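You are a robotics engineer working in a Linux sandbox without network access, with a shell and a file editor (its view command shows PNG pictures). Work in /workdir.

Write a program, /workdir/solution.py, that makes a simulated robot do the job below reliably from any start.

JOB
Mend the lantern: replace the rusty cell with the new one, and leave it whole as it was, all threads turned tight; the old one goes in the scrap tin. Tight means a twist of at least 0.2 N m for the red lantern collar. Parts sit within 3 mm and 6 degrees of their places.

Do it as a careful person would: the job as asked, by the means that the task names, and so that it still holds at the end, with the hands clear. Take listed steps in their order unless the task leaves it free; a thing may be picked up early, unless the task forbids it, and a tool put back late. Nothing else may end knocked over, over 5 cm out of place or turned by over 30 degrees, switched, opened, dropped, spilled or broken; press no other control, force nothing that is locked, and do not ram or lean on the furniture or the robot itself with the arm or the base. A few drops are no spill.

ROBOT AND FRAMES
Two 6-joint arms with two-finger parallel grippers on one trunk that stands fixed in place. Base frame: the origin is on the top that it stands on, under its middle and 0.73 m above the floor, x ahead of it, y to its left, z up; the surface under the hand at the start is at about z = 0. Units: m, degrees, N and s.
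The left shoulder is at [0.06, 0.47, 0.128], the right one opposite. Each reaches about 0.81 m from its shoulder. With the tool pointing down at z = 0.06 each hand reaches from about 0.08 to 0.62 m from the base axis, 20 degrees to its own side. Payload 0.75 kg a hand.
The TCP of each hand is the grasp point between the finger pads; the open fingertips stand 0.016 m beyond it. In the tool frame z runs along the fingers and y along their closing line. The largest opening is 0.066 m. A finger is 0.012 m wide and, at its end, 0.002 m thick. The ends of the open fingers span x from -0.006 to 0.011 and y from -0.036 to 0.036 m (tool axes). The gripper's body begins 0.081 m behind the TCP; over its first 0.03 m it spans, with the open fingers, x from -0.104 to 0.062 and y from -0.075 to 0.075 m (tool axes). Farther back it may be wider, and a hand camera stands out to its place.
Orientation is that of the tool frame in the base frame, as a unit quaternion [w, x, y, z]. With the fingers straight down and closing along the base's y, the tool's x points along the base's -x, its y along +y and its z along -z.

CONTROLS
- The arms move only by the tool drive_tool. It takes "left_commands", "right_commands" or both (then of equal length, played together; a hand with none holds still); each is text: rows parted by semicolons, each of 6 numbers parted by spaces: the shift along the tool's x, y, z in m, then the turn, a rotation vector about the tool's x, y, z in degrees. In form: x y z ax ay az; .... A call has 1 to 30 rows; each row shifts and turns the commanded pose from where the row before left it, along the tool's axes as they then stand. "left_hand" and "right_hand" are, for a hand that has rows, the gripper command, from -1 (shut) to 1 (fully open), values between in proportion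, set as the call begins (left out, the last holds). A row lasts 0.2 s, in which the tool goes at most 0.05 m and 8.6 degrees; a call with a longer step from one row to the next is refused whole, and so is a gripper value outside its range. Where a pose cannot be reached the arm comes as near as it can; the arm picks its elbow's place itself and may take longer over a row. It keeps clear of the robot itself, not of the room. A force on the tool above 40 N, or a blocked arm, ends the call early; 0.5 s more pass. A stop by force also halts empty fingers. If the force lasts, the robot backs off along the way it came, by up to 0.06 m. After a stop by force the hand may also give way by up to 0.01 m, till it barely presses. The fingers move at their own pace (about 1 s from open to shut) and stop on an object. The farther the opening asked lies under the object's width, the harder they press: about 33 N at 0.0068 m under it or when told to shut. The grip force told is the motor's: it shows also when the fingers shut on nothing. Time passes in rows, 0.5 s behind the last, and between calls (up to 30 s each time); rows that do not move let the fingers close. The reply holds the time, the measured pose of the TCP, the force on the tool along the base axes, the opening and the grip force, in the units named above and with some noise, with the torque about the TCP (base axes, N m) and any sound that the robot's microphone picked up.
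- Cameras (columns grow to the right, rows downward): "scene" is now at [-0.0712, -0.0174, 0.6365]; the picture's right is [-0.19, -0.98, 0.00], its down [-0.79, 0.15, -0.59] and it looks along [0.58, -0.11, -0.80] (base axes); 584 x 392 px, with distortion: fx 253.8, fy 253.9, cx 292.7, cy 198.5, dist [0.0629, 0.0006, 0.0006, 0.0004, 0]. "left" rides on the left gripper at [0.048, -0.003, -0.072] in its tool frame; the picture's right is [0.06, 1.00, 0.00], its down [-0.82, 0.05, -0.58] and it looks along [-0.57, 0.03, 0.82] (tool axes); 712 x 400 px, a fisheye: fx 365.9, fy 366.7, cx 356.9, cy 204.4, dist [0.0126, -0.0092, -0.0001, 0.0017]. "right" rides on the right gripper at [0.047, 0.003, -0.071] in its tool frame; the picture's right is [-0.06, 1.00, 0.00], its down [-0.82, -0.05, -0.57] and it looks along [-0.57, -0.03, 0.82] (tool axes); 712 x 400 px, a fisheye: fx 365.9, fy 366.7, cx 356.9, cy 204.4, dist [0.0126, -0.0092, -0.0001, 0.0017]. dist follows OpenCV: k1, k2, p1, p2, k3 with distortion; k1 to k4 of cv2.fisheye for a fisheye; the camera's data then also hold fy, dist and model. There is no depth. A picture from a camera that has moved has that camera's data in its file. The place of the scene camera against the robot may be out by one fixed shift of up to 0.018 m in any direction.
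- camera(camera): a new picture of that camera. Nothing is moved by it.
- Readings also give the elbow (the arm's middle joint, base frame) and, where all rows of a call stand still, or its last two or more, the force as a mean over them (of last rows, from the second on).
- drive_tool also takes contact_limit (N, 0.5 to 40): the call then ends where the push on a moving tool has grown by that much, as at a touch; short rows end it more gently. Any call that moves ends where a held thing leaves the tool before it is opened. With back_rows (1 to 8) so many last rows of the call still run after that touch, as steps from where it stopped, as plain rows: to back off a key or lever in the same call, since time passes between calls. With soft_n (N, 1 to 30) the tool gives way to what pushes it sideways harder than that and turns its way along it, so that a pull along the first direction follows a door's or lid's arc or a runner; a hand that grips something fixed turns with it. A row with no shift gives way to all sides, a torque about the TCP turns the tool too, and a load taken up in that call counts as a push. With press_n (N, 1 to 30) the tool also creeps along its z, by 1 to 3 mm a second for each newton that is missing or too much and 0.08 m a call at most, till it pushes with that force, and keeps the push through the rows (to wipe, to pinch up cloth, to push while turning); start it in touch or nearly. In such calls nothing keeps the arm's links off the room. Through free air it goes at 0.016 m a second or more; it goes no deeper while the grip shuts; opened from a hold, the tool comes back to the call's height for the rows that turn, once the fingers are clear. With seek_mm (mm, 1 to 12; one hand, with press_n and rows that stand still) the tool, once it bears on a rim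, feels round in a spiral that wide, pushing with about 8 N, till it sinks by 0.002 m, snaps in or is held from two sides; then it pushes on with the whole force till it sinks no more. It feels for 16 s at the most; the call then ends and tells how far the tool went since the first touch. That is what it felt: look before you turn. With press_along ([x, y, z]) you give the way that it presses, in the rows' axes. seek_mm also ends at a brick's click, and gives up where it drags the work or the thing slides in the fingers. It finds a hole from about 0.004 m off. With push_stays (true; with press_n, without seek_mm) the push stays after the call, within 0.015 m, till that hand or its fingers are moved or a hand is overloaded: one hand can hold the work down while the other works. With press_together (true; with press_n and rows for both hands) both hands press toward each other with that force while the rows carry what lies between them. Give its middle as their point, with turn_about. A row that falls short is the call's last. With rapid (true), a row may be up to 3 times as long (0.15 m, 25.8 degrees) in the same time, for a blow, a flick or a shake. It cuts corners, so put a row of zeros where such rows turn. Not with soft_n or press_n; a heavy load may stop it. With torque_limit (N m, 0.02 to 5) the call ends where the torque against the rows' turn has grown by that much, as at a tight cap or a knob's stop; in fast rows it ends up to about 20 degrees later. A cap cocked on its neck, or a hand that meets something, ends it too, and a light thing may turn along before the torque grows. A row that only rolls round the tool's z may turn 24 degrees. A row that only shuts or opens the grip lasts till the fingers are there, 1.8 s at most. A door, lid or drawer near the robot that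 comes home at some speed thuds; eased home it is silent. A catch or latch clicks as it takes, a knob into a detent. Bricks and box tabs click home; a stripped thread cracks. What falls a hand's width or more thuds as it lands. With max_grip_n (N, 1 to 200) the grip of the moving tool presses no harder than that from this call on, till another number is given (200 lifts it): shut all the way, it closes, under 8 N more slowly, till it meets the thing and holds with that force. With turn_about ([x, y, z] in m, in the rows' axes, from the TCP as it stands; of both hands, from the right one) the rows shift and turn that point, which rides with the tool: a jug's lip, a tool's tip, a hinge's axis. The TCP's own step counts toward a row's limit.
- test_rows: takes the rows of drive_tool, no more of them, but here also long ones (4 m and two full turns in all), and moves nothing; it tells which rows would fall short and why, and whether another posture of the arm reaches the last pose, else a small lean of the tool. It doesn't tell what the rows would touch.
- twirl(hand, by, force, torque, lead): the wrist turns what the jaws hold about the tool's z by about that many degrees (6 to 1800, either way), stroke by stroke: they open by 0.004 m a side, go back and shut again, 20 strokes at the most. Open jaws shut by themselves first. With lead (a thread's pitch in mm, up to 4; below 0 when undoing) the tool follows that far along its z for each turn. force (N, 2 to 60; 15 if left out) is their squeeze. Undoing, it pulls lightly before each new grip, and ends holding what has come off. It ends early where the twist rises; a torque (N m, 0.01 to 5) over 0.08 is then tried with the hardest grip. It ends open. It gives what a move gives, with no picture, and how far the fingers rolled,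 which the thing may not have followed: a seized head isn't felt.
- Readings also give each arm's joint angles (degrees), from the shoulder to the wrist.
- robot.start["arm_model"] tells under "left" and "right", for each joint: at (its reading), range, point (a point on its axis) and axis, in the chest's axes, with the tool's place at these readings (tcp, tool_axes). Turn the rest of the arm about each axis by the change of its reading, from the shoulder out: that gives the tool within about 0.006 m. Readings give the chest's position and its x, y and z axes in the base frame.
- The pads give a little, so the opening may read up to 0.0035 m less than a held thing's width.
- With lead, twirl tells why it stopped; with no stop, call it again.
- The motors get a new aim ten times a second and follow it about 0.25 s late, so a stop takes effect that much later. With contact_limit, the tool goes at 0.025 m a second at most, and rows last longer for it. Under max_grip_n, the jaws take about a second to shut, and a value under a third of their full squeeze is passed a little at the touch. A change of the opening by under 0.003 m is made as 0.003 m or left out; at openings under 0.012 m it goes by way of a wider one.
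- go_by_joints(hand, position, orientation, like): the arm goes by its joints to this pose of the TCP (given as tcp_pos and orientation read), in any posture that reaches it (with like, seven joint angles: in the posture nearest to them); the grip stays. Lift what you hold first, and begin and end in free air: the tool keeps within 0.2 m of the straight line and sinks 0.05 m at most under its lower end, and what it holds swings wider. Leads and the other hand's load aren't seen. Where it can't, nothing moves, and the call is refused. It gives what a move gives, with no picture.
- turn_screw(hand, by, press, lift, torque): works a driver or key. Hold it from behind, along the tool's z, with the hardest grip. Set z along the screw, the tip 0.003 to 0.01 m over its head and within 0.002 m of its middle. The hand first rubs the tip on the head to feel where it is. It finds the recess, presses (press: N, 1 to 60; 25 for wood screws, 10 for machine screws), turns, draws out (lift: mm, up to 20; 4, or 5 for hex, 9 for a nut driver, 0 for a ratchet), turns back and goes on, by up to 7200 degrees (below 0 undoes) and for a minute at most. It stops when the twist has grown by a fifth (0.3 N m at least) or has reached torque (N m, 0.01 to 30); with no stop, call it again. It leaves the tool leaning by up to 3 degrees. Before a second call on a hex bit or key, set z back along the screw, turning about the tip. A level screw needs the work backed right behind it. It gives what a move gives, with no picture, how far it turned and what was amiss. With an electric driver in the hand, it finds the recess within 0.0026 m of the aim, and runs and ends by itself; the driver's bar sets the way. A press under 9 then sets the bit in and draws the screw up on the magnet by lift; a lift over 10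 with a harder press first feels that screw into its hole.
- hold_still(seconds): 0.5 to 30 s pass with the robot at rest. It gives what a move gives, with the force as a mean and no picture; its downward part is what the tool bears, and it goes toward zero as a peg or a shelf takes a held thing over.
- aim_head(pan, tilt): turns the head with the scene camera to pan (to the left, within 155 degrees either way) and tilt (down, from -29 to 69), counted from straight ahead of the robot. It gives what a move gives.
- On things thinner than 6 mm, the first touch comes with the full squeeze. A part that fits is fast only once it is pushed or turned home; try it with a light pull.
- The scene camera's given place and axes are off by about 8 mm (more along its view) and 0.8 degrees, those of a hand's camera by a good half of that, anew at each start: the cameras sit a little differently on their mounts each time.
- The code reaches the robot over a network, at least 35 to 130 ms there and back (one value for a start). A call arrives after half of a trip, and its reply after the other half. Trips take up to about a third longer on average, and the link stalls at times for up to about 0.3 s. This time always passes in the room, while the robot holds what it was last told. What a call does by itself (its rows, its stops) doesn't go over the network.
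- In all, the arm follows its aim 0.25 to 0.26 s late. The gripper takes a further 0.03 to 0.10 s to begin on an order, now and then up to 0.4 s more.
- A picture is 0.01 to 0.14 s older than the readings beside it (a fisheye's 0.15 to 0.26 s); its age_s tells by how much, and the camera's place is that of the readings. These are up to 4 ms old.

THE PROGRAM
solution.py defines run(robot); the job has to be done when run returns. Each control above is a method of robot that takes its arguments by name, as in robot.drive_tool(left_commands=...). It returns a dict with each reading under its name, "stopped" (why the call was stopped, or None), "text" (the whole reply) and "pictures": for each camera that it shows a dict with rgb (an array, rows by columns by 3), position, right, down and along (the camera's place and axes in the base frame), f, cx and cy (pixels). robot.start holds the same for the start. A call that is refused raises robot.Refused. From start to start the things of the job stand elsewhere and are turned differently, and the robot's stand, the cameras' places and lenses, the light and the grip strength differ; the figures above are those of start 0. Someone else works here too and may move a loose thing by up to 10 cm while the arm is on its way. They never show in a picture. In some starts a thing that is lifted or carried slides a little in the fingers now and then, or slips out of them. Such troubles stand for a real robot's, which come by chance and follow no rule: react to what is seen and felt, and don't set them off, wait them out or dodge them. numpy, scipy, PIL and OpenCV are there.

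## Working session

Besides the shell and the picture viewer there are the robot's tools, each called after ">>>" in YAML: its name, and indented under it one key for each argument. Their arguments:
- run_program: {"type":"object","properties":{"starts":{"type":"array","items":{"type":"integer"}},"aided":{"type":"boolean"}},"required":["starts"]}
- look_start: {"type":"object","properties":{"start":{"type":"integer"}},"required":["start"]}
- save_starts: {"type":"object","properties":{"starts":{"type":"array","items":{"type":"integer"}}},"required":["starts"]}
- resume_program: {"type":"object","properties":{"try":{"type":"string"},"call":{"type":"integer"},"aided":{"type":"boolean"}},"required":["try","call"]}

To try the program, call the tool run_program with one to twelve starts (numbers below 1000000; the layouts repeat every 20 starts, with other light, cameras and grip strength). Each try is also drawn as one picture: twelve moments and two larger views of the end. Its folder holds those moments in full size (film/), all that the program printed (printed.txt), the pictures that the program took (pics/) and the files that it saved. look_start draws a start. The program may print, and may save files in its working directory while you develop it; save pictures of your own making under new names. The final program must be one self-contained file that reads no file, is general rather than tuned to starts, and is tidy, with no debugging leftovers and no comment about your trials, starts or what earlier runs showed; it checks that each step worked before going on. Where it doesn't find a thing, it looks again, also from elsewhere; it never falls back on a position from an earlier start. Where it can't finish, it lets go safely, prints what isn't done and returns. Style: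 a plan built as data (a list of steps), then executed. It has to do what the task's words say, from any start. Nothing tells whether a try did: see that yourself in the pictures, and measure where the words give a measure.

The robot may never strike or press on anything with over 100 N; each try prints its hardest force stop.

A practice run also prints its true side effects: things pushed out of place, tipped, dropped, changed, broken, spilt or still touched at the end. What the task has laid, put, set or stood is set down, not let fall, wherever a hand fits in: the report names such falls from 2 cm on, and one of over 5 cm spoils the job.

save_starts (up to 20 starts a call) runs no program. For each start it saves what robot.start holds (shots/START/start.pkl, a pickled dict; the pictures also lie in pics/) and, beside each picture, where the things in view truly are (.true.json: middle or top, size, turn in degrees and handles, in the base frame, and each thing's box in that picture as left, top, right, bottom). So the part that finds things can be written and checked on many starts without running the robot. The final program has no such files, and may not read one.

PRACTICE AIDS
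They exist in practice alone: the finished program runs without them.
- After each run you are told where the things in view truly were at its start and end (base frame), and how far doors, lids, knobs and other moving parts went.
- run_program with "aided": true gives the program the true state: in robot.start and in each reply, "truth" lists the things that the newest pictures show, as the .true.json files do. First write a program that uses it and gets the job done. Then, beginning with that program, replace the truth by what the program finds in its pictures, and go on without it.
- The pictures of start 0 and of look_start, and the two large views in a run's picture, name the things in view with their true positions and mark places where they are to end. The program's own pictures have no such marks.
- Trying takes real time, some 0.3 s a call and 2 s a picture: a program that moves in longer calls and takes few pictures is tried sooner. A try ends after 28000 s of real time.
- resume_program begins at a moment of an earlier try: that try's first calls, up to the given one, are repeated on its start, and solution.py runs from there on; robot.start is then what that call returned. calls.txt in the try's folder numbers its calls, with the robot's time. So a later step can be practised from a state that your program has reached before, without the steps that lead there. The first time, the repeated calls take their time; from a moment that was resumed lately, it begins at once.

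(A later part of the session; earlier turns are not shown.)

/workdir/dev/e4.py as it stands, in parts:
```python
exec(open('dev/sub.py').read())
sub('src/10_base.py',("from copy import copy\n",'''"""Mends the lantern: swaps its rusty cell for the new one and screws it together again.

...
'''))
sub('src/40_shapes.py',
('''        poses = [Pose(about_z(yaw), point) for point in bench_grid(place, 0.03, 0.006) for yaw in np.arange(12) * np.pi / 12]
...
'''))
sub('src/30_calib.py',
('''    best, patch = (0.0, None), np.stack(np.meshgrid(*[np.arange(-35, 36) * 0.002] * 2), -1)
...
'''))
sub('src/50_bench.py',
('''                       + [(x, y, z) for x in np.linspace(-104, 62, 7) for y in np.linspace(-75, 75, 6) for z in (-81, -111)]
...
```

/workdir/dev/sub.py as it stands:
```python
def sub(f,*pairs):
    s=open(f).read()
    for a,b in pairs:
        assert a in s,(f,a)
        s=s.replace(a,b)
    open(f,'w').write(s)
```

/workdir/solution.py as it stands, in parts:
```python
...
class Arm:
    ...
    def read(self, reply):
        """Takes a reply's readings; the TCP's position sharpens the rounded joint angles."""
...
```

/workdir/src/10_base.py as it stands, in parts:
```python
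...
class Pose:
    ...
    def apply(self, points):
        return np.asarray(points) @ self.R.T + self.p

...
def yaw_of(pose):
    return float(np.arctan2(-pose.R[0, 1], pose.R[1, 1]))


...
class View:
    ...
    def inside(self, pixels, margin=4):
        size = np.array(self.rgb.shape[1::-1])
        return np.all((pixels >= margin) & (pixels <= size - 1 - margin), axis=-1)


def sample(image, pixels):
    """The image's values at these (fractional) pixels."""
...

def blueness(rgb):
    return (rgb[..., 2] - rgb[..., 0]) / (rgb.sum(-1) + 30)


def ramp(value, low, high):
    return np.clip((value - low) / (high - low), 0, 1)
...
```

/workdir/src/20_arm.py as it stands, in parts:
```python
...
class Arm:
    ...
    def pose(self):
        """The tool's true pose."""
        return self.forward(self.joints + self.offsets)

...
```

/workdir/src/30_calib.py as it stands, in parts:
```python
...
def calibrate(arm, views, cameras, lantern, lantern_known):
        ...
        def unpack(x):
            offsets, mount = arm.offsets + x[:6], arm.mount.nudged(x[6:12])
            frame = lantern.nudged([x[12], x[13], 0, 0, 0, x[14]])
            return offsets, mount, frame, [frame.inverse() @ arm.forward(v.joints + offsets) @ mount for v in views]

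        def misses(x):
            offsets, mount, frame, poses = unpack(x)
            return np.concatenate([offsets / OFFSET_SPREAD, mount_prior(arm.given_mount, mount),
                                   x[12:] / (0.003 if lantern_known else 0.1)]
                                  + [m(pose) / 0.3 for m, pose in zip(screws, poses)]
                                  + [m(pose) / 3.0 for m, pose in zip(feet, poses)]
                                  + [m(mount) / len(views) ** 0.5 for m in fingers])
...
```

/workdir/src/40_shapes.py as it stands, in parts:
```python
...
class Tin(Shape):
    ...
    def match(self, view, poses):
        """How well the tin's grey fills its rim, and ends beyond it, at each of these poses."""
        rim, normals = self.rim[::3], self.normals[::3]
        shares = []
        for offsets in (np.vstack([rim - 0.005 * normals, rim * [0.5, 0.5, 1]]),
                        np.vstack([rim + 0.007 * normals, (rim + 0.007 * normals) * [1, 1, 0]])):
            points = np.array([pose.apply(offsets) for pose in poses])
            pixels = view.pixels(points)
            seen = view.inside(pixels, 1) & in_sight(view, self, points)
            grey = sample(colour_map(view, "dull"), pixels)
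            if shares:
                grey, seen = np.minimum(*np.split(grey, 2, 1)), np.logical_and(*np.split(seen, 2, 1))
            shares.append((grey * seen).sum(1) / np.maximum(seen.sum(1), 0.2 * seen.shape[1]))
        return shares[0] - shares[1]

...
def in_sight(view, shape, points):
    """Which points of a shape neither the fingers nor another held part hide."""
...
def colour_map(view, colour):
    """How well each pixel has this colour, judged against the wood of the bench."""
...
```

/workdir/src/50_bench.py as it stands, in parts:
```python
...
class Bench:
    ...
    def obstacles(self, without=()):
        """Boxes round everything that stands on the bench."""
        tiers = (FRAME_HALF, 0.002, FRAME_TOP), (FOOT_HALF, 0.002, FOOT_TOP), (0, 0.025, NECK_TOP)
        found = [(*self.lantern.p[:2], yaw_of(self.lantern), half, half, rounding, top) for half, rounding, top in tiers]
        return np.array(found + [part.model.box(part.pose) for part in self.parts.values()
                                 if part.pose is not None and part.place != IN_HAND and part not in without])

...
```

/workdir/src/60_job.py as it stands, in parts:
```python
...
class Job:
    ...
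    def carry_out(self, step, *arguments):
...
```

```bash
cd /workdir && sed -n 1,380p src/60_job.py
```

```text
# ---------------------------------------------------------------- the job

SQUEEZE, HALF_FACET = 25, np.pi / 16
BARE_NECK, TWO_FLANGES = -0.0025, 0.0056
PITCH, COLLAR_TIGHT, TIGHT_TWIST = 0.004, 0.038, 0.32
FAIR_FIT, GOOD_FIT, SURE_FIT = 0.33, 0.42, 0.5
AIMS = 1e-3 * np.array([(0, 0, 0), (0, 0, 0), (1.5, 0, 0), (-1.5, 0, 0), (0, 1.5, 0), (0, -1.5, 0)])

# Views of the lantern for calibration: yaw, lean and roll in degrees, then distance and height in m.
SURVEY = [(0, 0, 0, 0.045, 0.17), (50, 0, 0, 0.04, 0.17), (50, 0, 0, 0.09, 0.22), (0, 20, 15, 0.09, 0.18),
          (-50, 0, 0, 0.04, 0.17), (-50, -12, -15, 0.02, 0.19), (0, 0, 0, 0.1, 0.16), (-10, 0, 0, 0.02, 0.2),
          (0, 10, -15, 0.07, 0.17), (90, 0, 0, 0.05, 0.17), (30, -15, 0, 0.0, 0.17), (-30, 25, 0, 0.11, 0.15)]


class Job:
    def __init__(self, robot):
        self.robot, self.bench = robot, Bench()
        self.worker, self.helper = self.arms = [Arm(robot, "left"), Arm(robot, "right")]
        self.twists = []

    # ---- getting about

    def rise(self, arm):
        goal = self.bench.lifted(arm, arm.pose) if self.bench.lantern else arm.pose
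        if goal.p[2] > arm.pose.p[2] + 0.004:
            arm.move(goal, stride=0.008)

    def travel(self, arm, goal, within=None):
        """Up, across and down to the goal, with the other arm out of the way."""
        self.park(self.helper if arm is self.worker else self.worker)
        arm.parked = False
        above = self.bench.lifted(arm, goal)
        if gap(arm.pose.p, goal.p) > 0.015 or np.linalg.norm(arm.pose.error_to(goal)[3:]) > 0.2:
            self.rise(arm)
            last = above.p[2] < goal.p[2] + 0.004
            arm.move(above, stride=0.012 if arm.held else 0.03, within=within if last else None)
        if np.abs(arm.pose.error_to(goal) * [1, 1, 1, 0.1, 0.1, 0.1]).max() > 0.003:
            arm.move(goal, stride=0.012, within=within)

    def park(self, arm):
        if not arm.parked:
            self.rise(arm)
            arm.move(hand_pose([0.32, 0.9 * arm.shoulder[1], 0.24], 0.0))
            arm.parked = True

    def arm_for(self, point):
        """The worker if it reaches this point, else the helper."""
        nearer = gap(point, self.helper.shoulder) < gap(point, self.worker.shoulder) + 0.1
        return self.helper if nearer and least_lean(self.worker, point) is None else self.worker

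    # ---- calibrating

    def survey_pose(self, arm, yaw, lean, roll, back, height):
        """One view of the lantern, swung towards the shoulder until the arm reaches it."""
        centre = self.bench.lantern.p
        heading = bearing(arm.shoulder, centre)
        yaw, lean, roll = np.radians([yaw, lean, roll]) * [np.sign(arm.shoulder[1]), 1, 1] + [heading, 0, 0]
        pose = hand_pose(about_z(yaw) @ [-back, -np.tan(roll) * (height - 0.03), height], yaw, lean, roll)
        for swing in np.radians(np.arange(0, 45, 5)):
            swung = self.bench.lifted(arm, Pose(rotation(swing * about_z(heading) @ [0, -1, 0]), centre) @ pose)
            if arm.reaches(swung.shifted(0.005 * UP)):
                return swung
        return None

    def survey(self, arm):
        """Calibrates an arm and its camera on the lantern; the first arm also measures the lantern's place."""
        if arm.calibrated:
            return
        bench, known, views, cameras, mount = self.bench, self.worker.calibrated, [], [], None
        for entry in SURVEY:
            pose = self.survey_pose(arm, *entry)
            if pose is None:
                continue
            self.travel(arm, pose)
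            view = arm.look()
            if mount is None:
                mount = fit_mount(view, arm.given_mount)
                arm.mount = mount or arm.mount
                view.pose = view.tool @ arm.mount
            if not known and not views:
                bench.place_lantern(match_foot(view, bench.lantern.p) or bench.lantern)
            camera = fit_camera(view, bench.lantern)
            if camera is not None:
                views.append(view)
                cameras.append(camera)
        if len(views) < 4:
            raise Mishap(f"the {arm.side} camera does not see the lantern")
        lantern, screws, miss = calibrate(arm, views, cameras, bench.lantern, known)
        log('calib', arm.side, len(views), screws, '%.2f' % miss, dg(arm.offsets), mm(arm.mount.p), mm(lantern.p), dg(rotation_vector(lantern.R)))  #DBG
        if screws < 5 or miss > 1.5:
            raise Mishap(f"the {arm.side} camera's views of the lantern do not agree")
        arm.calibrated = True
        if known:
            arm.origin = bench.lantern.p - lantern.p
        else:
            bench.place_lantern(lantern)

    # ---- finding things

    def look_over(self, pan=0):
        """A picture of the whole bench from the head, with both arms out of the way."""
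        for arm in self.arms:
            self.park(arm)
        self.robot.aim_head(pan=pan, tilt=58)
        self.robot.hold_still(seconds=0.5)
        return self.aligned(View(self.robot.camera(camera="scene")["pictures"]["scene"]))

    def aligned(self, view):
        """The head's picture, with its camera shifted so that the lantern shows where it has been measured."""
        if self.worker.calibrated:
            centre = self.bench.lantern.p
            for foot, _ in spot_colour(view, FOOT, bench_grid(centre, 0.06, 0.003), 1):
                view.pose = view.pose.shifted(centre - foot)
        return view

    def look_at(self, arm, point, turn=0.0):
        """A picture of this point from the hand's camera, or None where the arm does not get there."""
        vantage = self.bench.vantage(arm, point, bearing(arm.shoulder, point) + turn)
        if vantage is None:
            return None
        self.travel(arm, vantage)
        return arm.look()

    def hints(self, view, part):
        """Places at which the head's picture shows something like the part."""
        places = self.bench.places_for(part, [0.3, 0, 0], 0.48, 0.006)
        return [place for place, _ in spot_colour(view, part.model, places, 4)]

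    def recognise(self, arm, part, point, turn=0.0):
        """Looks for the part on the bench round this point, and notes its pose if it is there."""
        view = self.look_at(arm, point, turn)
        if view is None:
            return False
        spots = spot_colour(view, part.model, self.bench.places_for(part, point, 0.14, 0.004), 4)
        pose, score = best((pose, score - self.bench.oddness(view, part, pose))
                           for place in [at_height(point, 0.0)] + [place for place, _ in spots]
                           for pose, score in part.model.fits(view, place))
        log('recognise', part.name, pose and (mm(pose.p), dg(attitude(pose))), '%.2f' % score)  #DBG
        shown(view, part.model, pose, '%s %.2f' % (part.name, score))  #DBG
        if score > GOOD_FIT:
            part.pose, part.place = pose, ON_BENCH
        return score > GOOD_FIT

    def guesses(self, part):
        """Where to look for a part, and from which side: where it was, then at the head's hints."""
        if part.place == ON_BENCH and part.pose is not None:
            yield from ((part.middle, turn) for turn in (0.0, 0.8, -0.8))
        for pan, turn in ((0, 0.0), (20, 0.8), (-20, -0.8)):
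            yield from ((place, turn) for place in self.hints(self.look_over(pan), part))

    def search_bench(self, part, arm=None):
        """Looks for a part on the bench, standing or else fallen; returns the arm that has seen it, or None."""
        for fallen in sorted({part.fallen, part.shape in FALLEN}):
            part.fallen, part.shaken = fallen, fallen or part.shaken
            for point, turn in self.guesses(part):
                finder = arm or self.arm_for(point)
                self.survey(finder)
                if self.recognise(finder, part, point, turn):
                    self.settle_attitude(finder, part)
                    return finder
        return None

    def locate(self, part, arm=None):
        """Finds a part that should be on the bench, and returns the arm that has seen it."""
        finder = self.search_bench(part, arm)
        if finder is None:
            raise Trouble(f"the {part.name} is not to be found")
        return finder

    def search_lantern(self, part):
        """Looks whether a fallen part lies on the lantern or sticks in it, and notes its pose if it does."""
        centre = self.bench.lantern.p
        for turn in (0.0, 0.8, -0.8):
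            view = self.look_at(self.worker, centre, turn)
            floors = [bench_grid(at_height(centre, z), 0.056, 0.004) for z in (FOOT_TOP, part.rim - 0.005)]
            places = [place for floor in floors if view for place, _ in spot_colour(view, part.model, floor, 2)]
            pose, score = best(part.model.fit_aloft(view, place) for place in places)
            log('askew?', part.name, pose and (mm(part.model.middle(pose)), dg(attitude(pose))), '%.2f' % score)  #DBG
            view and shown(view, part.model, pose, '%s askew %.2f' % (part.name, score))  #DBG
            if score > SURE_FIT and gap(part.model.middle(pose), centre) < FRAME_HALF:
                part.place, part.pose = ASKEW, pose
                return True
        return False

    def settle_attitude(self, arm, part):
        """Looks at one end of a lying part to tell which it is, and notes when a part stands upright."""
        heading, tilt = attitude(part.pose)
        if part.fallen and tilt > 0.01:
            turn = wrapped(heading - bearing(arm.shoulder, part.middle), np.pi) if tilt < 3 else 0.6
            self.recognise(arm, part, part.middle, turn)
        if part.fallen and attitude(part.pose)[1] < 0.1:
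            part.fallen, part.pose = False, upright(at_height(part.middle, 0.0))

    def fit_standing(self, view, part, pose):
        """The pose near this one at which the part stands, and its score."""
        seated = abs(pose.p[2] - part.seat) < 0.001
        hidden = NECK_TOP - part.seat if seated and part.seat < NECK_TOP - 0.01 else -1.0
        return fit_shape(view, part.shape, pose, on_level(0.005 if seated else 0.01), hidden)

    def refine(self, arm, part):
        """Measures a part that stands right under the hand."""
        view = arm.look()
        pose, score = self.fit_standing(view, part, part.pose)
        log('refine', part.name, mm(pose.p), mm(pose.p - part.pose.p), '%.2f' % score)  #DBG
        shown(view, part.shape, pose, '%s refine %.2f' % (part.name, score))  #DBG
        if score < FAIR_FIT:
            self.doubt(part)
            raise Mishap(f"the {part.name} is not where it was")
        part.pose = pose

    def doubt(self, part):
        """Notes that a part may have fallen over; unless it was on the bench, it may be anywhere."""
        part.fallen = True
        if part.place != ON_BENCH:
            part.place, part.pose = LOST, upright(at_height(self.bench.lantern.p, min(part.rim, 0.08)))

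    def shows_in_tin(self, view, part):
        floor = self.bench.tin.pose.apply(bench_grid(0.02 * UP, 0.032, 0.004) * [1.4, 1, 1])
        share = sample(colour_map(view, part.shape.colour), view.pixels(floor)).mean()
        log('in tin?', '%.2f' % share)  #DBG
        return share > 0.06

    def seek(self, part):
        """Finds a lost part: in its seat or perched above it, in the tin, on the bench or askew on the lantern."""
        view = self.look_at(self.worker, self.bench.lantern.p)
        pose, score = best(self.fit_standing(view, part, pose) for pose in (self.bench.seat_pose(part), part.pose))
        log('in seat?', part.name, mm(pose.p - self.bench.lantern.p), '%.2f' % score)  #DBG
        shown(view, part.shape, pose, '%s seat? %.2f' % (part.name, score))  #DBG
        if score > (SURE_FIT if part.shape is REFLECTOR else FAIR_FIT) and part.shape.shows_colour(view, pose):
            part.place, part.pose, part.fallen = IN_LANTERN, pose, False
            return
        if part.shape is OLD_CELL:
            tin = self.bench.tin
            if self.shows_in_tin(self.locate(tin).look(), part):
                part.place, part.pose, part.fallen = IN_TIN, upright(at_height(tin.pose.p, TIN_FLOOR)), False
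                return
        if not self.search_bench(part) and not self.search_lantern(part):
            raise Trouble(f"the {part.name} is not to be found")

    def check_grip(self, arm):
        """Measures how the held part lies in the fingers, and returns the picture."""
        part, view = arm.held, arm.look()
        if not arm.holds():
            raise Mishap(f"the {part.name} has left the fingers")
        guess = view.tool @ arm.grip
        pose, score = fit_held(view, part.model, guess)
        log('in hand', part.name, 'w', arm.opening, 'at', mm(pose.p), 'change', mm((pose.p - guess.p) @ view.tool.R), 'tilt', dg(attitude(pose)), '%.2f' % score)  #DBG
        shown(view, part.model, pose, '%s held %.2f' % (part.name, score))  #DBG
        if score > GOOD_FIT:
            arm.grip = view.tool.inverse() @ pose
        elif part.model is HEAD:
            self.check_reflector(arm, view, score)
        view.held = view.tool @ arm.grip, part.model
        return view

    def check_reflector(self, arm, view, to_beat):
        """Sees whether the fingers hold the reflector alone; from then on it is a part of its own."""
        head, reflector = arm.held, self.bench.parts["reflector"]
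        pose, score = fit_held(view, REFLECTOR, upright(view.tool.apply(PAD) - reflector.hold * UP))
        log('reflector alone?', mm(pose.p), dg(attitude(pose)), '%.2f' % score)  #DBG
        shown(view, REFLECTOR, pose, 'refl? %.2f' % score)  #DBG
        if score > max(to_beat, FAIR_FIT) and view.tool.local(pose.p)[2] > FINGERTIP - 0.003:
            arm.held, arm.grip = reflector, view.tool.inverse() @ pose
            reflector.place, head.shape = IN_HAND, BARE_HEAD
            self.doubt(head)
            raise Mishap("the light head has slid out from under its reflector")

    # ---- taking

    def pick(self, arm, part, lean):
        """Takes a part that stands upright."""
        place, stack = part.pose.p, self.bench.at(IN_LANTERN) if part.place == IN_LANTERN else [part]
        pose = next(self.bench.ways(arm, lambda yaw: grasp_pose(part.waist, yaw, lean), place, stack), None)
        if pose is None:
            raise Trouble(f"there is no room to grip the {part.name}")
        highest = max(other.top for other in stack)
        self.travel(arm, at_least(pose, highest + 0.03), within=0.002)
        if part.place == ON_BENCH or part.shape is not COLLAR:
            self.refine(arm, part)
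        pose, part.tilt = pose.shifted(part.pose.p - place), 0.0
        arm.move(at_least(pose, min(highest + 0.024, pose.p[2] + 0.03)), stride=0.008)
        self.grasp(arm, part, pose)

    def grasp(self, arm, part, pose):
        """Feels down to the pose, shuts the fingers on the part and lifts it."""
        if not arm.lower(pose, touch=6.0) or arm.pose.p[2] < pose.p[2] + 0.004:
            arm.set_opening(0, max_grip_n=SQUEEZE)
        log('closed', part.name, arm.opening, arm.squeeze, mm(arm.pose.p))  #DBG
        if abs(arm.opening - part.width) > 0.004:
            self.doubt(part)
            raise Mishap(f"the fingers did not close on the {part.name}")
        source, part.place = part.place, IN_HAND
        arm.held, arm.grip = part, arm.pose.inverse() @ part.pose
        arm.grip.p[1] -= arm.grip.apply(part.pose.local(pose.apply(PAD)) * UP)[1]
        if source == IN_LANTERN:
            self.draw_out(arm)
        else:
            self.lift_off(arm)

    def lift_off(self, arm):
        """Lifts the held part off the bench; a lying head is tipped up first, so that its reflector stays on."""
        part = arm.held
        tipped = arm.pose.nudged(np.r_[0.02 * UP, 0.5 * raising(part.pose)])
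        if part.shape is HEAD and attitude(part.pose)[1] > 1.4 and arm.reaches(self.bench.lifted(arm, tipped)):
            arm.move(tipped)
        self.rise(arm)
        self.check_grip(arm)

    def draw_out(self, arm):
        """Eases the held part off the lantern; the twist keeps its facets from catching on those of the next."""
        part, head = arm.held, self.bench.parts["head"]
        arm.roll(-HALF_FACET, rise=0.002, pace=0.1)
        if part.shape is GLOBE and head.place == IN_LANTERN:
            self.shed_head(arm)
        arm.draw_up(part.rim + 0.004 - (arm.pose @ arm.grip).p[2])
        self.rise(arm)
        view = self.check_grip(arm)
        if head.place == IN_LANTERN and self.neck_cover(view) < BARE_NECK:
            self.land(arm, part.pose.p, IN_LANTERN, part.rim)
            if self.neck_cover(arm.look()) < BARE_NECK:
                self.doubt(head)
            raise Mishap(f"the light head came along with the {part.name}")

    def shed_head(self, arm):
        """Lifts the globe a little, and sways it for as long as the light head clings to it."""
        arm.draw_up(0.016)
        middle = arm.pose
        for swing in range(12):
            if self.neck_cover(arm.look()) > TWO_FLANGES:
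                break
            aside = middle.R @ about_z(1.1 * swing) @ [0, 0.003, 0]
            for shift in (aside - 0.006 * UP, -aside - 0.006 * UP, 0):
                arm.move(middle.shifted(shift), stride=0.002, within=0.001)
        if swing:
            arm.roll(-HALF_FACET, pace=0.1)

    def neck_cover(self, view):
        """The width of the pale flanges that show at the neck's top, less that of its bare black face."""
        centre, eye, step = at_height(self.bench.lantern.p, NECK_TOP), view.pose.p, 0.0002
        pixels = np.array([facing_arc(view, centre, radius) for radius in np.arange(0.015, 0.033, step)])
        pale = sample(colour_map(view, "grey"), pixels)
        black = ramp(sample(view.rgb, pixels).max(-1) / np.percentile(view.rgb, 80), 0.55, 0.3)
        wall = (NECK_TOP - FOOT_TOP) * (gap(eye, centre) - NECK.radius) / (eye[2] - FOOT_TOP)
        log('flange', '%.1f' % (1000 * (step * np.median((pale - black).sum(0)) + wall)))  #DBG
        return step * np.median((pale - black).sum(0)) + wall

    def fallen_grip(self, part, arms):
        """The arm and its pose for turning a fallen part or else for moving it; the fingers wedge in as a last resort."""
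        turn, move, wedge = (True, 0.002), (False, 0.0), (False, -0.015)
        kinds = [turn] * (part.shape is not OLD_CELL) + [move] + [wedge] * (self.bench.neighbour(part) is None)
        for (turning, least_room), arm in product(kinds, arms):
            for pose, part.tilt in self.bench.grips(arm, part, part.pose, turning, least_room):
                log('turn over', part.name, arm.side, least_room, dg([*attitude(part.pose), part.tilt, yaw_of(pose), np.arccos(-pose.R[2, 2])]))  #DBG
                return arm, pose
        return None, None

    # ---- setting down

    def hover(self, arm, pose, rise=0.0):
        """Brings the held part a little more than this rise above that pose of the hand, and takes a picture."""
        if pose is None:
            raise Mishap(f"there is no room to set the {arm.held.name} down")
        self.travel(arm, pose.shifted((rise + 0.018) * UP), within=0.002)
        return self.check_grip(arm)

    def land(self, arm, point, place, rim=0.0):
        """Lowers the held part, guided from the rim on, and lets go if it comes to rest on the point."""
        part = arm.held
        goal = carry_pose(arm, point, yaw_of(arm.pose))
        stop = at_least(goal, NECK_TOP + FINGERTIP) if rim else goal
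        guided = (stop.p[2] + 0.005, goal.p[2] + rim - point[2] + 0.002) if rim else (-1.0, -1.0)
        touched = arm.lower(stop.shifted(-0.02 * UP), guided=guided)
        pose = arm.pose @ arm.grip
        log('put', part.name, touched, mm(pose.p - (goal @ arm.grip).p), mm(stop.p[2] - goal.p[2]), 'tilt', dg(attitude(pose)))  #DBG
        if not arm.holds():
            raise Mishap(f"the {part.name} has left the fingers")
        if not touched or pose.p[2] > (stop @ arm.grip).p[2] + (0.01 if part.fallen else 0.006):
            return False
```

```bash
cd /workdir && sed -n 381,730p src/60_job.py
```

```text
        part.pose = Pose(pose.R if part.fallen else np.eye(3), at_height(pose.p, (goal @ arm.grip).p[2]))
        part.place = place
        arm.release(part.span)
        arm.move(at_least(arm.pose, part.top + 0.03), stride=0.008)
        if part.fallen:
            arm.release()
        return True

    def set_down(self, arm, takers):
        """Sets the held part where the takers reach it, after a look whether that spot is still bare."""
        bench, part = self.bench, arm.held
        point, pose = bench.landing(arm, takers)
        log('landing', mm(point), dg(yaw_of(pose)))  #DBG
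        bench.taken.append(point)
        view = self.hover(arm, pose, bench.ceiling() - 0.014)
        around = bench_grid(at_height(point, 0.01), 0.03, 0.005)
        around = around[in_sight(view, None, around) & view.inside(view.pixels(around))]
        covered = sum(sample(colour_map(view, colour), view.pixels(around)).sum() for colour in ("blue", "dull", "red"))
        log('bare?', len(around), '%.1f' % covered)  #DBG
        if covered > 15:
            raise Mishap(f"something stands where the {part.name} was to go")
        self.hover(arm, carry_pose(arm, point, yaw_of(pose)))
        if not self.land(arm, point, ON_BENCH):
            raise Mishap(f"the {part.name} did not come to rest on the bench")
        bench.taken.pop()
        if not part.fallen:
            self.refine(arm, part)

    def into_lantern(self, arm):
        bench, part = self.bench, arm.held
        neck, point = CAPPED_NECK if bench.parts["head"].place == IN_LANTERN else NECK, bench.seat_pose(part).p
        for aim in AIMS:
            view = self.hover(arm, next(bench.ways_down(arm, point, bench.at(IN_LANTERN)), None), part.rim - part.seat)
            pose, score = fit_shape(view, neck, upright(at_height(point, 0.0)), on_level(0.004))
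            log('neck', mm(pose.p - bench.lantern.p), '%.2f' % score)  #DBG
            shown(view, neck, pose, 'neck %.2f' % score)  #DBG
            if score > GOOD_FIT and gap(pose.p, bench.lantern.p) < 0.006:
                point = at_height(pose.p, part.seat)
            if self.land(arm, point + aim, IN_LANTERN, part.rim):
                if part.shape is not COLLAR:
                    self.refine(arm, part)
                return
        raise Mishap(f"the {part.name} does not go into its place")

    def into_tin(self, arm):
        part, tin = arm.held, self.bench.tin
        point, yaw = tin.pose.p, bearing(arm.shoulder, tin.pose.p)
        self.travel(arm, self.bench.lifted(arm, carry_pose(arm, point + about_z(yaw) @ [-0.035, 0, 0.095], yaw)))
        view = self.check_grip(arm)
        pose, score = TIN.fit_near(view, tin.pose)
        log('tin', mm(pose.p), mm(pose.p - point), '%.2f' % score)  #DBG
        shown(view, TIN, pose, 'tin %.2f' % score)  #DBG
        if score > GOOD_FIT:
            tin.pose = pose
        else:
            self.locate(tin, arm)
        self.hover(arm, self.bench.way_into_tin(arm), tin.top - TIN_FLOOR)
        if not self.land(arm, at_height(tin.pose.p, TIN_FLOOR), IN_TIN):
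            raise Mishap(f"the {part.name} did not come to rest in the tin")
        if not self.shows_in_tin(arm.look(), part):
            self.doubt(part)
            raise Mishap(f"the {part.name} does not show in the tin")

    # ---- moving a part

    def advance(self, part, goal):
        """Gets a part one move nearer to its goal."""
        finder = self.locate(part) if part.place == ON_BENCH else None
        if part.fallen:
            self.rescue(part, goal, finder or self.worker)
        elif part.place != ON_BENCH or goal != ON_BENCH:
            self.transfer(part, goal, finder)

    def rescue(self, part, goal, finder):
        """Takes a fallen part into the tin or turns it towards upright; failing that, makes room for doing so."""
        bench = self.bench
        arms = sorted(self.arms, key=lambda arm: gap(arm.shoulder, bench.position(goal)))
        arm, pose = self.fallen_grip(part, [finder] if part.place == ASKEW else arms)
        if arm not in (None, finder):
            self.locate(part, arm)
            if not part.fallen:
                return
            arm, pose = self.fallen_grip(part, [arm])
        if arm is None:
            neighbour = bench.neighbour(part)
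            if neighbour is None:
                raise Mishap(f"there is no room to grip the fallen {part.name}")
            self.transfer(neighbour, ON_BENCH, self.locate(neighbour))
            return
        self.travel(arm, at_least(pose, part.top + 0.024), within=0.002)
        arm.set_opening(part.span)
        self.grasp(arm, part, pose)
        if goal == IN_TIN and bench.way_into_tin(arm):
            self.into_tin(arm)
        else:
            self.set_down(arm, arms if goal == IN_TIN else [arm])

    def routes(self, part, goal):
        """Ways to move a standing part, the best first: straight to its goal, else by way of a spot of the bench.

        Each is the arm, the place and point to which it brings the part, and the arms that are to reach it there."""
        bench, nearest = self.bench, self.arm_for(part.pose.p)
        if goal != ON_BENCH:
            for arm in [self.worker, self.helper] if part.place == ON_BENCH else [self.worker]:
                yield arm, goal, bench.position(goal), None
        for takers in [[self.worker]] * (goal == ON_BENCH) + [self.arms, [nearest]]:
            for spot in bench.free_spots(part, takers):
                yield nearest, ON_BENCH, spot, takers

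    def transfer(self, part, goal, finder):
        """Moves a standing part along the best route that can be made with one grip."""
        for arm, goal, end, takers in self.routes(part, goal):
            lean = least_lean(arm, part.pose.p, end)
            if lean is not None:
                break
        else:
            raise Trouble(f"the {part.name} is out of reach")
        log('transfer', part.name, arm.side, 'lean', dg(lean), goal, mm(end))  #DBG
        if finder and arm is not finder:
            self.locate(part, arm)
        self.pick(arm, part, lean)
        if goal == ON_BENCH:
            self.set_down(arm, takers)
        elif goal == IN_TIN:
            self.into_tin(arm)
        else:
            self.into_lantern(arm)

    # ---- the collar's thread

    def at_collar(self, height, turn):
        """The upright hand's pose at the collar, when that has its underside at this height."""
        centre = self.bench.lantern.p
        point = at_height(centre, height + self.bench.parts["collar"].hold)
        return grasp_pose(point, bearing(self.worker.shoulder, centre) + turn, 0.0)

    def grip_collar(self, height, turn):
        """Rolls the open hand round the collar to this turn, and shuts it."""
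        arm, goal = self.worker, self.at_collar(height, turn)
        if gap(arm.pose.p, goal.p) > 0.01 or arm.pose.p[2] > goal.p[2] + 0.02:
            self.travel(arm, at_least(self.at_collar(height, 0.0), LANTERN_TOP + 0.026), within=0.0015)
            arm.move(self.at_collar(0.078, 0.0), stride=0.008, within=0.0015)
            arm.move(self.at_collar(height, 0.0), stride=0.006)
        arm.roll(wrapped(yaw_of(arm.pose) - yaw_of(goal) + turn) - turn)
        arm.move(goal, stride=0.006, within=0.001)
        arm.set_opening(0, max_grip_n=SQUEEZE)
        if abs(arm.opening - self.bench.parts["collar"].width) > 0.004:
            raise Mishap("the fingers did not close on the collar")

    def collar_is_free(self):
        """Raises the gripped collar a little, and sees whether the lantern's foot stays down."""
        arm, start = self.worker, self.worker.pose
        arm.move(start.shifted(0.008 * UP), stride=0.004)
        view = arm.look()
        rises = 0.0, arm.pose.p[2] - start.p[2]
        cameras = [self.bench.lantern.shifted(rise * UP).inverse() @ view.pose for rise in rises]
        misses = see_foot(view, cameras[0], 12)
        log('free?', mm(arm.pose.p - start.p), [(len(misses(c)), round(float(np.median(misses(c))), 1)) for c in cameras], arm.force)  #DBG
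        arm.move(start.shifted(0.001 * UP), stride=0.003)
        stayed, risen = (misses(camera) for camera in cameras)
        return not len(stayed) or abs(np.median(stayed)) < abs(np.median(risen))

    def turn_until_tight(self):
        """Turns the collar stroke by stroke until the twist has grown enough above that of free running."""
        arm, growth = self.worker, 0.0
        while growth < TIGHT_TWIST:
            sunk = PITCH * sum(angle for angle, _ in self.twists) / (2 * np.pi)
            if sunk > 6 * PITCH:
                raise Trouble("the collar does not get tight")
            self.grip_collar(max(COLLAR_TIGHT, self.bench.parts["collar"].seat - sunk), np.pi / 2)
            arm.nudge([0, 0, -0.002, 0, 0, 0])
            turned = 0.0
            trace = []  #DBG
            while turned < 3.1 and growth < TIGHT_TWIST:
                angle = np.radians(20 if growth < 0.08 else 8 if growth < 0.2 else 4)
                arm.roll(angle, -PITCH * angle / (2 * np.pi), pace=0.12)
                turned += angle
                self.twists.append((angle, arm.moment[2]))
                growth = arm.moment[2] - np.median([twist for _, twist in self.twists[:20]])
                trace.append('%.2f/%.0f/%.0f' % (arm.moment[2], arm.force[2], arm.pose.p[2] * 1000))  #DBG
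            log('screw', '%.1f' % (sunk * 1000), *trace)  #DBG
            arm.release()
        return sum(angle for angle, _ in self.twists) / (2 * np.pi)

    # ---- the steps of the plan

    def find_lantern(self):
        bench = self.bench
        for pan in (0, 25, -25):
            bench.overview = self.look_over(pan)
            foot = spot_colour(bench.overview, FOOT, bench_grid([0.3, 0, 0], 0.3, 0.006), 1)
            if foot and foot[0][1] > 0.6:
                break
        else:
            raise Trouble("the lantern is not to be found")
        bench.place_lantern(upright(foot[0][0]))
        self.worker, self.helper = sorted(self.arms, key=lambda arm: gap(arm.shoulder, bench.lantern.p))
        self.survey(self.worker)
        self.aligned(bench.overview)

    def find_loose_things(self):
        for part in self.bench.at(ON_BENCH):
            part.pose = next((upright(place) for place in self.hints(self.bench.overview, part)), None)
        for part in self.bench.at(ON_BENCH):
            self.locate(part)
        self.bench.map_clutter()

    def unscrew(self):
        arm, collar = self.worker, self.bench.parts["collar"]
        for stroke in range(14):
            self.grip_collar(min(COLLAR_TIGHT + stroke * PITCH / 2, collar.seat), -np.pi / 2)
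            arm.roll(-np.pi, PITCH / 2)
            log('undo', stroke, mm(arm.pose.p), arm.force, arm.moment, arm.opening)  #DBG
            undone = COLLAR_TIGHT + (stroke + 1) * PITCH / 2 > collar.seat and self.collar_is_free()
            arm.release()
            if undone:
                arm.roll(np.pi / 2)
                return
        raise Trouble("the collar does not come off")

    def put(self, name, goal):
        part = self.bench.parts[name]
        for _ in range(8):
            if part.place == ON_HEAD or (part.place == goal and (goal == IN_TIN or part.settled)):
                return
            self.advance(part, goal)
        raise Trouble(f"the {name} could not be put {goal}")

    def feel_for_reflector(self):
        """After the light head has had a fall, feels with the fingers whether its reflector is still on it."""
        arm, bench = self.worker, self.bench
        head, reflector = bench.parts["head"], bench.parts["reflector"]
        if head.shaken and reflector.place == ON_HEAD:
            point = at_height(head.pose.p, reflector.seat + reflector.hold)
            pose = grasp_pose(point, bearing(arm.shoulder, point), least_lean(arm, point))
            self.travel(arm, at_least(pose, head.top + 0.024), within=0.001)
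            arm.move(pose, stride=0.006, within=0.001)
            arm.set_opening(reflector.width - 0.008, max_grip_n=SQUEEZE)
            missing = arm.opening < reflector.width - 0.005
            log('felt', arm.opening)  #DBG
            arm.release()
            if missing:
                head.shape = BARE_HEAD
                self.doubt(reflector)
                raise Mishap("the reflector has come off the light head")

    def screw_down(self):
        """A collar that binds before it has run down its thread is undone and started anew."""
        if self.turn_until_tight() < 2.3:
            self.twists = []
            self.unscrew()
            raise Mishap("the collar binds too early")

    def withdraw(self):
        self.rise(self.worker)  #DBG
        self.look_at(self.worker, self.bench.lantern.p)  #DBG
        for arm in self.arms:
            self.park(arm)
        self.look_over()  #DBG

    # ---- when something goes wrong

    def free_hands(self):
        """Opens the hands that carry nothing, notes what they have lost, and raises both."""
        for arm in self.arms:
            if arm.held and not arm.holds():
                self.doubt(arm.held)
                self.bench.taken.clear()
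            if not arm.holds() and (arm.held or not arm.parked):
                arm.release()
            self.rise(arm)

    def unload(self):
        for arm in self.arms:
            if arm.held:
                self.set_down(arm, [arm])

    def recover(self):
        """Sets down what is still held, and finds what has been moved or lost."""
        self.free_hands()
        self.unload()
        if self.worker.calibrated:
            for part in self.bench.at(ON_BENCH):
                if part is not self.bench.tin or not self.bench.at(IN_TIN):
                    self.locate(part)
            for part in self.bench.at(LOST):
                self.seek(part)

    def carry_out(self, step, *arguments):
        for attempt in range(6):
            try:
                if attempt:
                    self.recover()
                return step(self, *arguments)
            except (Mishap, self.robot.Refused) as mishap:
                print(f"Mishap: {mishap}.")
                log('MISHAP', mishap)  #DBG
        raise Trouble("there were too many mishaps")

    def give_up(self):
        """Sets down what is held and takes the hands away, as far as that can be done."""
        for action in (self.free_hands, self.unload, self.free_hands, self.unload, self.withdraw):
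            try:
                action()
            except (Trouble, self.robot.Refused) as trouble:
                print(f"While letting go: {trouble}.")


PLAN = [
    ("find the lantern", Job.find_lantern),
    ("find the new cell and the scrap tin", Job.find_loose_things),
    ("unscrew the collar", Job.unscrew),
    ("take the collar off", Job.put, "collar", ON_BENCH),
    ("take the globe off", Job.put, "globe", ON_BENCH),
    ("take the light head with its reflector off", Job.put, "head", ON_BENCH),
    ("put the rusty cell in the scrap tin", Job.put, "rusty cell", IN_TIN),
    ("put the new cell in", Job.put, "new cell", IN_LANTERN),
    ("put the light head back", Job.put, "head", IN_LANTERN),
    ("make sure that it has its reflector", Job.feel_for_reflector),
    ("put the reflector back, if it has come off", Job.put, "reflector", IN_LANTERN),
    ("put the globe back", Job.put, "globe", IN_LANTERN),
    ("put the collar back", Job.put, "collar", IN_LANTERN),
    ("screw the collar tight", Job.screw_down),
    ("take the hands away", Job.withdraw),
]


def run(robot):
    job = Job(robot)
    first = restore(job)  #DBG
    for index, (title, *step) in enumerate(PLAN):
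        if index < first: continue  #DBG
        checkpoint(job, index)  #DBG
        log('STEP', title)  #DBG
        try:
            job.carry_out(*step)
        except Trouble as trouble:
            log('TROUBLE', trouble)  #DBG
            job.give_up()
            print(f"Stopped: {trouble}. Not done: " + "; ".join(entry[0] for entry in PLAN[index:]) + ".")
            return
        print(f"Done: {title}.")
    print("The lantern is mended.")
```

```bash
cd /workdir && cp -r src dev/src_v038 && cat dev/sub.py && cat > dev/e5.py <<'EOF'
exec(open('dev/sub.py').read())
sub('src/10_base.py', ('''def blueness(rgb):
    return (rgb[..., 2] - rgb[..., 0]) / (rgb.sum(-1) + 30)


''', ''))
sub('src/30_calib.py', ('offsets, mount, frame, poses = unpack(x)', 'offsets, mount, _, poses = unpack(x)'))
sub('src/50_bench.py', ('''        found = [(*self.lantern.p[:2], yaw_of(self.lantern), half, half, rounding, top) for half, rounding, top in tiers]
''', '''        place = *self.lantern.p[:2], yaw_of(self.lantern)
        found = [(*place, half, half, rounding, top) for half, rounding, top in tiers]
'''))
sub('src/60_job.py', ('''"""The arm and its pose for turning a fallen part or else for moving it; the fingers wedge in as a last resort."""''',
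 '''"""The arm and its pose for turning a fallen part, or else for moving it; at worst the fingers wedge in."""'''))
EOF
python dev/e5.py && ./mk.sh final && awk 'length>120' solution.py; cat dev/dbg.py; cat dev/sum.sh; ls runs | tail -5
```

```text
def sub(f,*pairs):
    s=open(f).read()
    for a,b in pairs:
        assert a in s,(f,a)
        s=s.replace(a,b)
    open(f,'w').write(s)
2062 solution.py


import pickle, time, traceback
np.set_printoptions(precision=3, suppress=True, linewidth=200)
SHORT={'white light head':'head','silver reflector':'refl','clear lantern globe':'globe','red lantern collar':'collar','red lantern foot':'foot','cell':'new','rusty cell':'old','scrap tin':'tin'}
class Rec:
    def __init__(s, robot):
        s._r=robot; s.start=robot.start; s.Refused=robot.Refused; s.log=[]; s.f=open('notes.txt','w'); s.last=robot.start; s.seen={}; s.views=[]; s.ims=[]; s.pic=0; s.checkpoints={}
        if globals().get('RESUME'): s.start=RESUME['start']; s.log=[('skip',{},{})]*RESUME['call']
    def __getattr__(s, name):
        def f(**k):
            r=getattr(s._r,name)(**k)
            s.log.append((name,k,{a:b for a,b in r.items() if a!='pictures'}))
            if name=='camera': s.pic=len(s.log); s.data=r['pictures'][k['camera']]
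            if 'clock' in r: s.last=r
            extra=[l for l in r['text'].split('\n') if l and not l.startswith(('clock','left','right','chest','head pan','taken','stop','hardest'))]
            if extra or r['stopped']: log('   [%s]'%name,r['stopped'],extra)
            if name=='camera' and r.get('truth'):
                T=r['truth']['things'] if isinstance(r['truth'],dict) else r['truth']; out=[]
                for t in T:
                    if 'centre' in t and t['name'] in SHORT:
                        c=np.array(t['centre'])*1000;o=s.seen.get(t['name'])
                        if o is None or abs(o[0]-c).max()>1.5 or abs(o[1]-t.get('tilt',0))>1.5:
                            s.seen[t['name']]=c,t.get('tilt',0);out.append('%s %d %d %d y%d t%d'%(SHORT[t['name']],*c.round(),t['yaw'],t.get('tilt',0)))
                if out: log('          TRUE',' | '.join(out))
            return r
        return f
def log(*a): print('#%d t%.0f'%(len(RB.log),RB.last['clock']),*a,file=RB.f,flush=True)
def mm(v): return (np.asarray(v)*1000).round(1)
def dg(v): return np.degrees(v).round(1)
def seen(arm,v):
    T=RB.log[-1][2].get('truth')
    RB.views.append(dict(i=RB.pic,side=arm.side,data={k:x for k,x in RB.data.items() if k!='rgb'},pose=(v.pose.R,v.pose.p),tool=(v.tool.R,v.tool.p),joints=v.joints,opening=v.opening,truth=T,
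        held=arm.held and (arm.held.name,arm.grip.R,arm.grip.p)))
def shown(v,shape,pose,text,S=240):
    if pose is None: im=cv2.resize(v.rgb[::-1,::-1,::-1].astype(np.uint8),(S,S))
    else:
        pts,tan=shape.outline(pose.local(v.pose.p));px=v.pixels(pose.apply(pts));c=(px.max(0)+px.min(0))/2;k=S/(np.ptp(px,axis=0).max()*1.35)
        M=np.array([[-k,0,S/2+k*c[0]],[0,-k,S/2+k*c[1]]]);im=cv2.warpAffine((255*(v.rgb/255)**.75).astype(np.uint8)[...,::-1].copy(),M,(S,S),flags=cv2.INTER_CUBIC)
        for p,ok in zip(px,in_sight(v,shape,pose.apply(pts))): cv2.circle(im,tuple(np.round((M@[*p,1])*8).astype(int).tolist()),6,(0,255,0) if ok else (255,0,255),-1,cv2.LINE_AA,3)
    cv2.putText(im,'%d %s'%(RB.pic,text),(3,12),0,.42,(0,255,255));RB.ims.append(im)
def P2(p): return None if p is None else (p.R,p.p)
def UP2(p): return None if p is None else Pose(*p)
ARMKEYS='offsets slack command joints origin calibrated parked opening squeeze force moment'.split()
def checkpoint(job,index):
    B=job.bench;o=B.overview
    st=dict(index=index,v2=1,start={k:(v if k!='pictures' else {c:dict(d,rgb=np.zeros((4,4,3),np.uint8)) for c,d in v.items()}) for k,v in RB.start.items() if k!='truth'},
        lantern=P2(B.lantern),worker=job.worker.side,clutter=B.clutter,parts={n:{k:(P2(v) if k=='pose' else v) for k,v in p.__dict__.items() if k in('pose','place','fallen','tilt','shaken')} for n,p in B.parts.items()},
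        arms=[dict({k:getattr(a,k) for k in ARMKEYS},mount=P2(a.mount)) for a in job.arms],
        overview=o and dict(rgb=cv2.imencode('.jpg',o.rgb.astype(np.uint8),[1,95])[1].tobytes(),f=o.f[0],fy=o.f[1],cx=o.centre[0],cy=o.centre[1],dist=o.k[:5],position=o.pose.p,right=o.pose.R[:,0],down=o.pose.R[:,1],along=o.pose.R[:,2]))
    RB.checkpoints[len(RB.log)]=st
def restore(job):
    st=globals().get('RESUME');B=job.bench
    if not st: return 0
    B.lantern=UP2(st['lantern']);B.clutter=st['clutter'];old=B.clutter.shape[1]==4
    if old: B.clutter=np.c_[B.clutter[:,:2],np.tile([0,0,0,.018,.2],(len(B.clutter),1))]
    for n,d in st['parts'].items(): B.parts[n].__dict__.update(d,pose=UP2(d['pose']))
    if B.parts['reflector'].place!=ON_HEAD: B.parts['head'].shape=BARE_HEAD
    for a,d in zip(job.arms,st['arms']):
        for k in ARMKEYS: setattr(a,k,d[k])
        a.mount=UP2(d['mount'])
    job.worker,job.helper=job.arms if st['worker']=='left' else job.arms[::-1]
    o=st['overview'];B.overview=View(dict(o,rgb=cv2.imdecode(np.frombuffer(o['rgb'],np.uint8),1)))
    return st['index']+(st['index']>=9 and not st.get('v2'))
_run=run
def run(robot):
    global RB
    RB=Rec(robot)
    try: _run(RB)
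    except Exception: log(traceback.format_exc()); raise
    finally:
        pickle.dump(({a:b for a,b in RB.start.items() if a!='pictures'},RB.log,RB.views),open('log.pkl','wb'))
        pickle.dump(RB.checkpoints,open('checkpoints.pkl','wb'))
        ims=RB.ims
        if ims:
            while len(ims)%8: ims.append(ims[0]*0)
            cv2.imwrite('fits.jpg',np.vstack([np.hstack(ims[i:i+8]) for i in range(0,len(ims),8)]))
#!/bin/bash
# key events of a run
for d in runs/$1_*; do echo "== $d $(tail -1 $d/notes.txt | cut -d' ' -f1-2) $(tail -1 $d/printed.txt | cut -c1-90)"; grep -E "MISHAP|TROUBLE|Error|turn over|askew|felt|DROP" $d/notes.txt | cut -c1-150; done
038_start126
038_start127
038_start128
038_start129
038_start130
```

```bash
cd /workdir && cat dev/off2.py && ls -t dev/*.py | head -8 && cat $(ls -t dev/*.py | grep -v e5 | head -1)
```

```text
import sys,pickle,time,glob,json;sys.path.insert(0,'.')
import numpy as np
from PIL import Image
exec(''.join(open(f).read() for f in sorted(glob.glob('src/*.py'))))
exec(open('dev/dbg.py').read().split('_run=run')[0])
class RBc: pass
RB=RBc();RB.ims=[];RB.pic=0;RB.log=[];RB.last={'clock':0};RB.f=sys.stdout
SH={'collar':COLLAR,'globe':GLOBE,'head':HEAD,'rusty cell':OLD_CELL,'new cell':NEW_CELL,'tin':TIN}
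TN={'collar':'red lantern collar','globe':'clear lantern globe','head':'white light head','rusty cell':'rusty cell','new cell':'cell','tin':'scrap tin','refl':'silver reflector'}
def views(run,only=None):
    st,lg,V=pickle.load(open(f'runs/{run}/log.pkl','rb'));files=sorted(f for f in glob.glob(f'runs/{run}/pics/*.png') if not f.split('/')[-1].startswith('000_'))
    files.sort(key=lambda f:int(f.split('/')[-1].split('_')[0]))
    cams=[i+1 for i,l in enumerate(lg) if l[0]=='camera'];F=dict(zip(cams,files))
    for d in V:
        if only and d['i'] not in only: continue
        v=View(dict(d['data'],rgb=np.array(Image.open(F[d['i']]).convert('RGB'))));v.pose=Pose(*d['pose']);v.tool=Pose(*d['tool']);v.joints=d['joints'];v.opening=d['opening'];v.i=d['i'];v.truth=d['truth'];v.side=d['side'];v.file=F[d['i']]
        if d['held']: v.held=(v.tool@Pose(*d['held'][1:]),SH[d['held'][0]])
        RB.pic=v.i
        yield v
def true(v,name):
    T=v.truth or []
    for t in (T['things'] if isinstance(T,dict) else T):
        if t['name']==TN[name] and 'centre' in t: return t
def sheet(cols=8,out='dev/m.png'):
    ims=RB.ims
    while len(ims)%cols: ims.append(ims[0]*0)
    cv2.imwrite(out,np.vstack([np.hstack(ims[i:i+cols]) for i in range(0,len(ims),cols)]))
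dev/e5.py
dev/v1.py
dev/e4.py
dev/slip2.py
dev/e3.py
dev/slides.py
dev/slips.py
dev/e2.py
exec(open('dev/off2.py').read())
import re
for run in ('036_start97','036_start101','038_start126','038_start130'):
    L=open('runs/'+run+'/notes.txt').read()
    m=re.findall(r'#(\d+) t\d+ tin \[(.*?)\].*\n(?:.*\n)*?#(\d+) t\d+ in tin\?',L)
    i0,p,i1=int(m[0][0]),np.array(m[0][1].split(),float)/1e3,int(m[0][2])
    for v in views(run,set(range(i1,i1+120))):
        if v.inside(v.pixels(p),60) and v.held is None:
            pose,s=best(TIN.fits(v,p));print(run,v.i,'%.2f'%s,pose and mm(pose.p-p),mm(gap(v.pose.p,p)));shown(v,TIN,pose,'%.2f'%s,200)
sheet(7)
```

```bash
cd /workdir && python dev/v1.py > /tmp/before.txt 2>&1; cat > dev/e6.py <<'EOF'
exec(open('dev/sub.py').read())
sub('src/40_shapes.py',
('''        """How well the tin's grey fills its rim, and ends beyond it, at each of these poses."""
        rim, normals = self.rim[::3], self.normals[::3]
        shares = []
        for offsets in (np.vstack([rim - 0.005 * normals, rim * [0.5, 0.5, 1]]),
                        np.vstack([rim + 0.007 * normals, (rim + 0.007 * normals) * [1, 1, 0]])):
            points = np.array([pose.apply(offsets) for pose in poses])
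            pixels = view.pixels(points)
            seen = view.inside(pixels, 1) & in_sight(view, self, points)
''','''        """How well the tin's grey fills its rim and ends beyond it, at each of these poses; rust may hide a part."""
        rim, normals = self.rim[::3], self.normals[::3]
        shares = []
        for offsets in (np.vstack([rim - 0.005 * normals, rim * [0.5, 0.5, 1]]),
                        np.vstack([rim + 0.007 * normals, (rim + 0.007 * normals) * [1, 1, 0]])):
            points = np.array([pose.apply(offsets) for pose in poses])
            pixels = view.pixels(points)
            seen = view.inside(pixels, 1) & in_sight(view, self, points)
            seen &= sample(colour_map(view, "rust"), pixels) < 0.3
'''))
sub('src/60_job.py',
('''    def carry_out(self, step, *arguments):
        for attempt in range(6):
''','''    def carry_out(self, step, *arguments):
        """Does a step, and tries again after a mishap, a refused call or a fit that cannot be computed."""
        for attempt in range(6):
'''),
('''            except (Mishap, self.robot.Refused) as mishap:
''','''            except (Mishap, self.robot.Refused, ValueError) as mishap:
                isinstance(mishap, ValueError) and log(traceback.format_exc())  #DBG
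'''),
('''            except (Trouble, self.robot.Refused) as trouble:
                print(f"While letting go''','''            except Exception as trouble:
                print(f"While letting go'''),
('''        except Trouble as trouble:
            log('TROUBLE', trouble)  #DBG
''','''        except Exception as trouble:
            log('TROUBLE', trouble, traceback.format_exc())  #DBG
'''))
EOF
python dev/e6.py; python dev/v1.py > /tmp/after.txt 2>&1; paste <(cut -c1-50 /tmp/before.txt) <(cut -d' ' -f3- /tmp/after.txt | cut -c1-40)
```

```text
036_start97 434 0.57 [ 1.7 -2.6  0. ] 45.9	0.74 [ 1.7 -2.6  0. ] 45.9
036_start97 439 0.43 [0.6 0.3 0. ] 213.4	-0.32 [24.3 12.6  0. ] 213.4
036_start97 444 0.67 [-0.8  2.1  0. ] 174.5	0.74 [14.5 -6.2  0. ] 174.5
036_start97 462 0.00 None 505.0	0.00 None 505.0
036_start97 470 0.42 [0.5 0.3 0. ] 323.3	0.64 [0.5 0.3 0. ] 323.3
036_start97 473 0.41 [-2.3  5.5  0. ] 357.8	0.60 [-2.3  5.5  0. ] 357.8
036_start97 481 0.40 [-0.1  0.4  0. ] 211.0	-0.45 [23.3 12.4  0. ] 211.0
036_start97 484 0.42 [0.3 0.3 0. ] 216.6	-0.54 [24.3 14.4  0. ] 216.6
036_start97 486 0.41 [0.2 0.6 0. ] 216.9	-0.53 [24.3 14.5  0. ] 216.9
036_start97 490 0.63 [-0.7  2.1  0. ] 176.2	0.65 [14.5 -6.4  0. ] 176.2
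036_start97 536 0.39 [-1.5  1.8  0. ] 315.7	0.58 [-1.5  1.8  0. ] 315.7
036_start97 541 0.41 [0.3 0.8 0. ] 323.9	0.65 [0.3 0.8 0. ] 323.9
036_start97 545 0.35 [-9.9  3.6  0. ] 268.4	0.53 [0.2 0.9 0. ] 268.4
036_start101 472 0.57 [0.6 1.1 0. ] 48.4	0.73 [0.6 1.1 0. ] 48.4
036_start101 478 0.75 [0.5 6.4 0. ] 245.7	0.75 [0.5 6.4 0. ] 245.7
036_start101 482 0.00 [0. 6. 0.] 217.2	0.00 [0. 6. 0.] 217.2
036_start101 528 0.00 None 360.9	0.00 None 360.9
036_start101 576 0.00 None 339.7	0.00 None 339.7
036_start101 580 0.45 [-2.8  1.9  0. ] 277.6	0.58 [-2.8  1.9  0. ] 277.6
036_start101 585 0.46 [0.  1.8 0. ] 216.1	0.58 [0.  1.8 0. ] 216.1
038_start126 505 0.47 [2.1 3.2 0. ] 226.8	0.63 [2.1 3.2 0. ] 226.8
038_start126 510 0.43 [ 1.2 -0.6  0. ] 167.7	0.43 [ 1.2 -0.6  0. ] 167.7
038_start126 556 0.00 [-24.  -6.   0.] 229.2	0.00 [-24.  -6.   0.] 229.2
038_start130 412 0.55 [ 0.4 -1.1  0. ] 44.3	0.69 [ 0.4 -1.1  0. ] 44.3
038_start130 476 0.44 [0.5 2.1 0. ] 256.5	0.62 [0.5 2.1 0. ] 256.5
038_start130 481 0.39 [ 1.6 -2.4  0. ] 197.9	0.61 [ 1.6 -2.4  0. ] 197.9
038_start130 512 0.00 [-12. -12.   0.] 253.1	0.00 [-12. -12.   0.] 253.1
038_start130 520 0.43 [1.6 2.1 0. ] 248.2	0.61 [1.6 2.1 0. ] 248.2
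038_start130 523 0.41 [ 1.7 -2.4  0. ] 256.1	0.58 [ 1.7 -2.4  0. ] 256.1
038_start130 527 0.40 [ 1.4 -2.3  0. ] 195.8	0.60 [ 1.3 -2.3  0. ] 195.8
```

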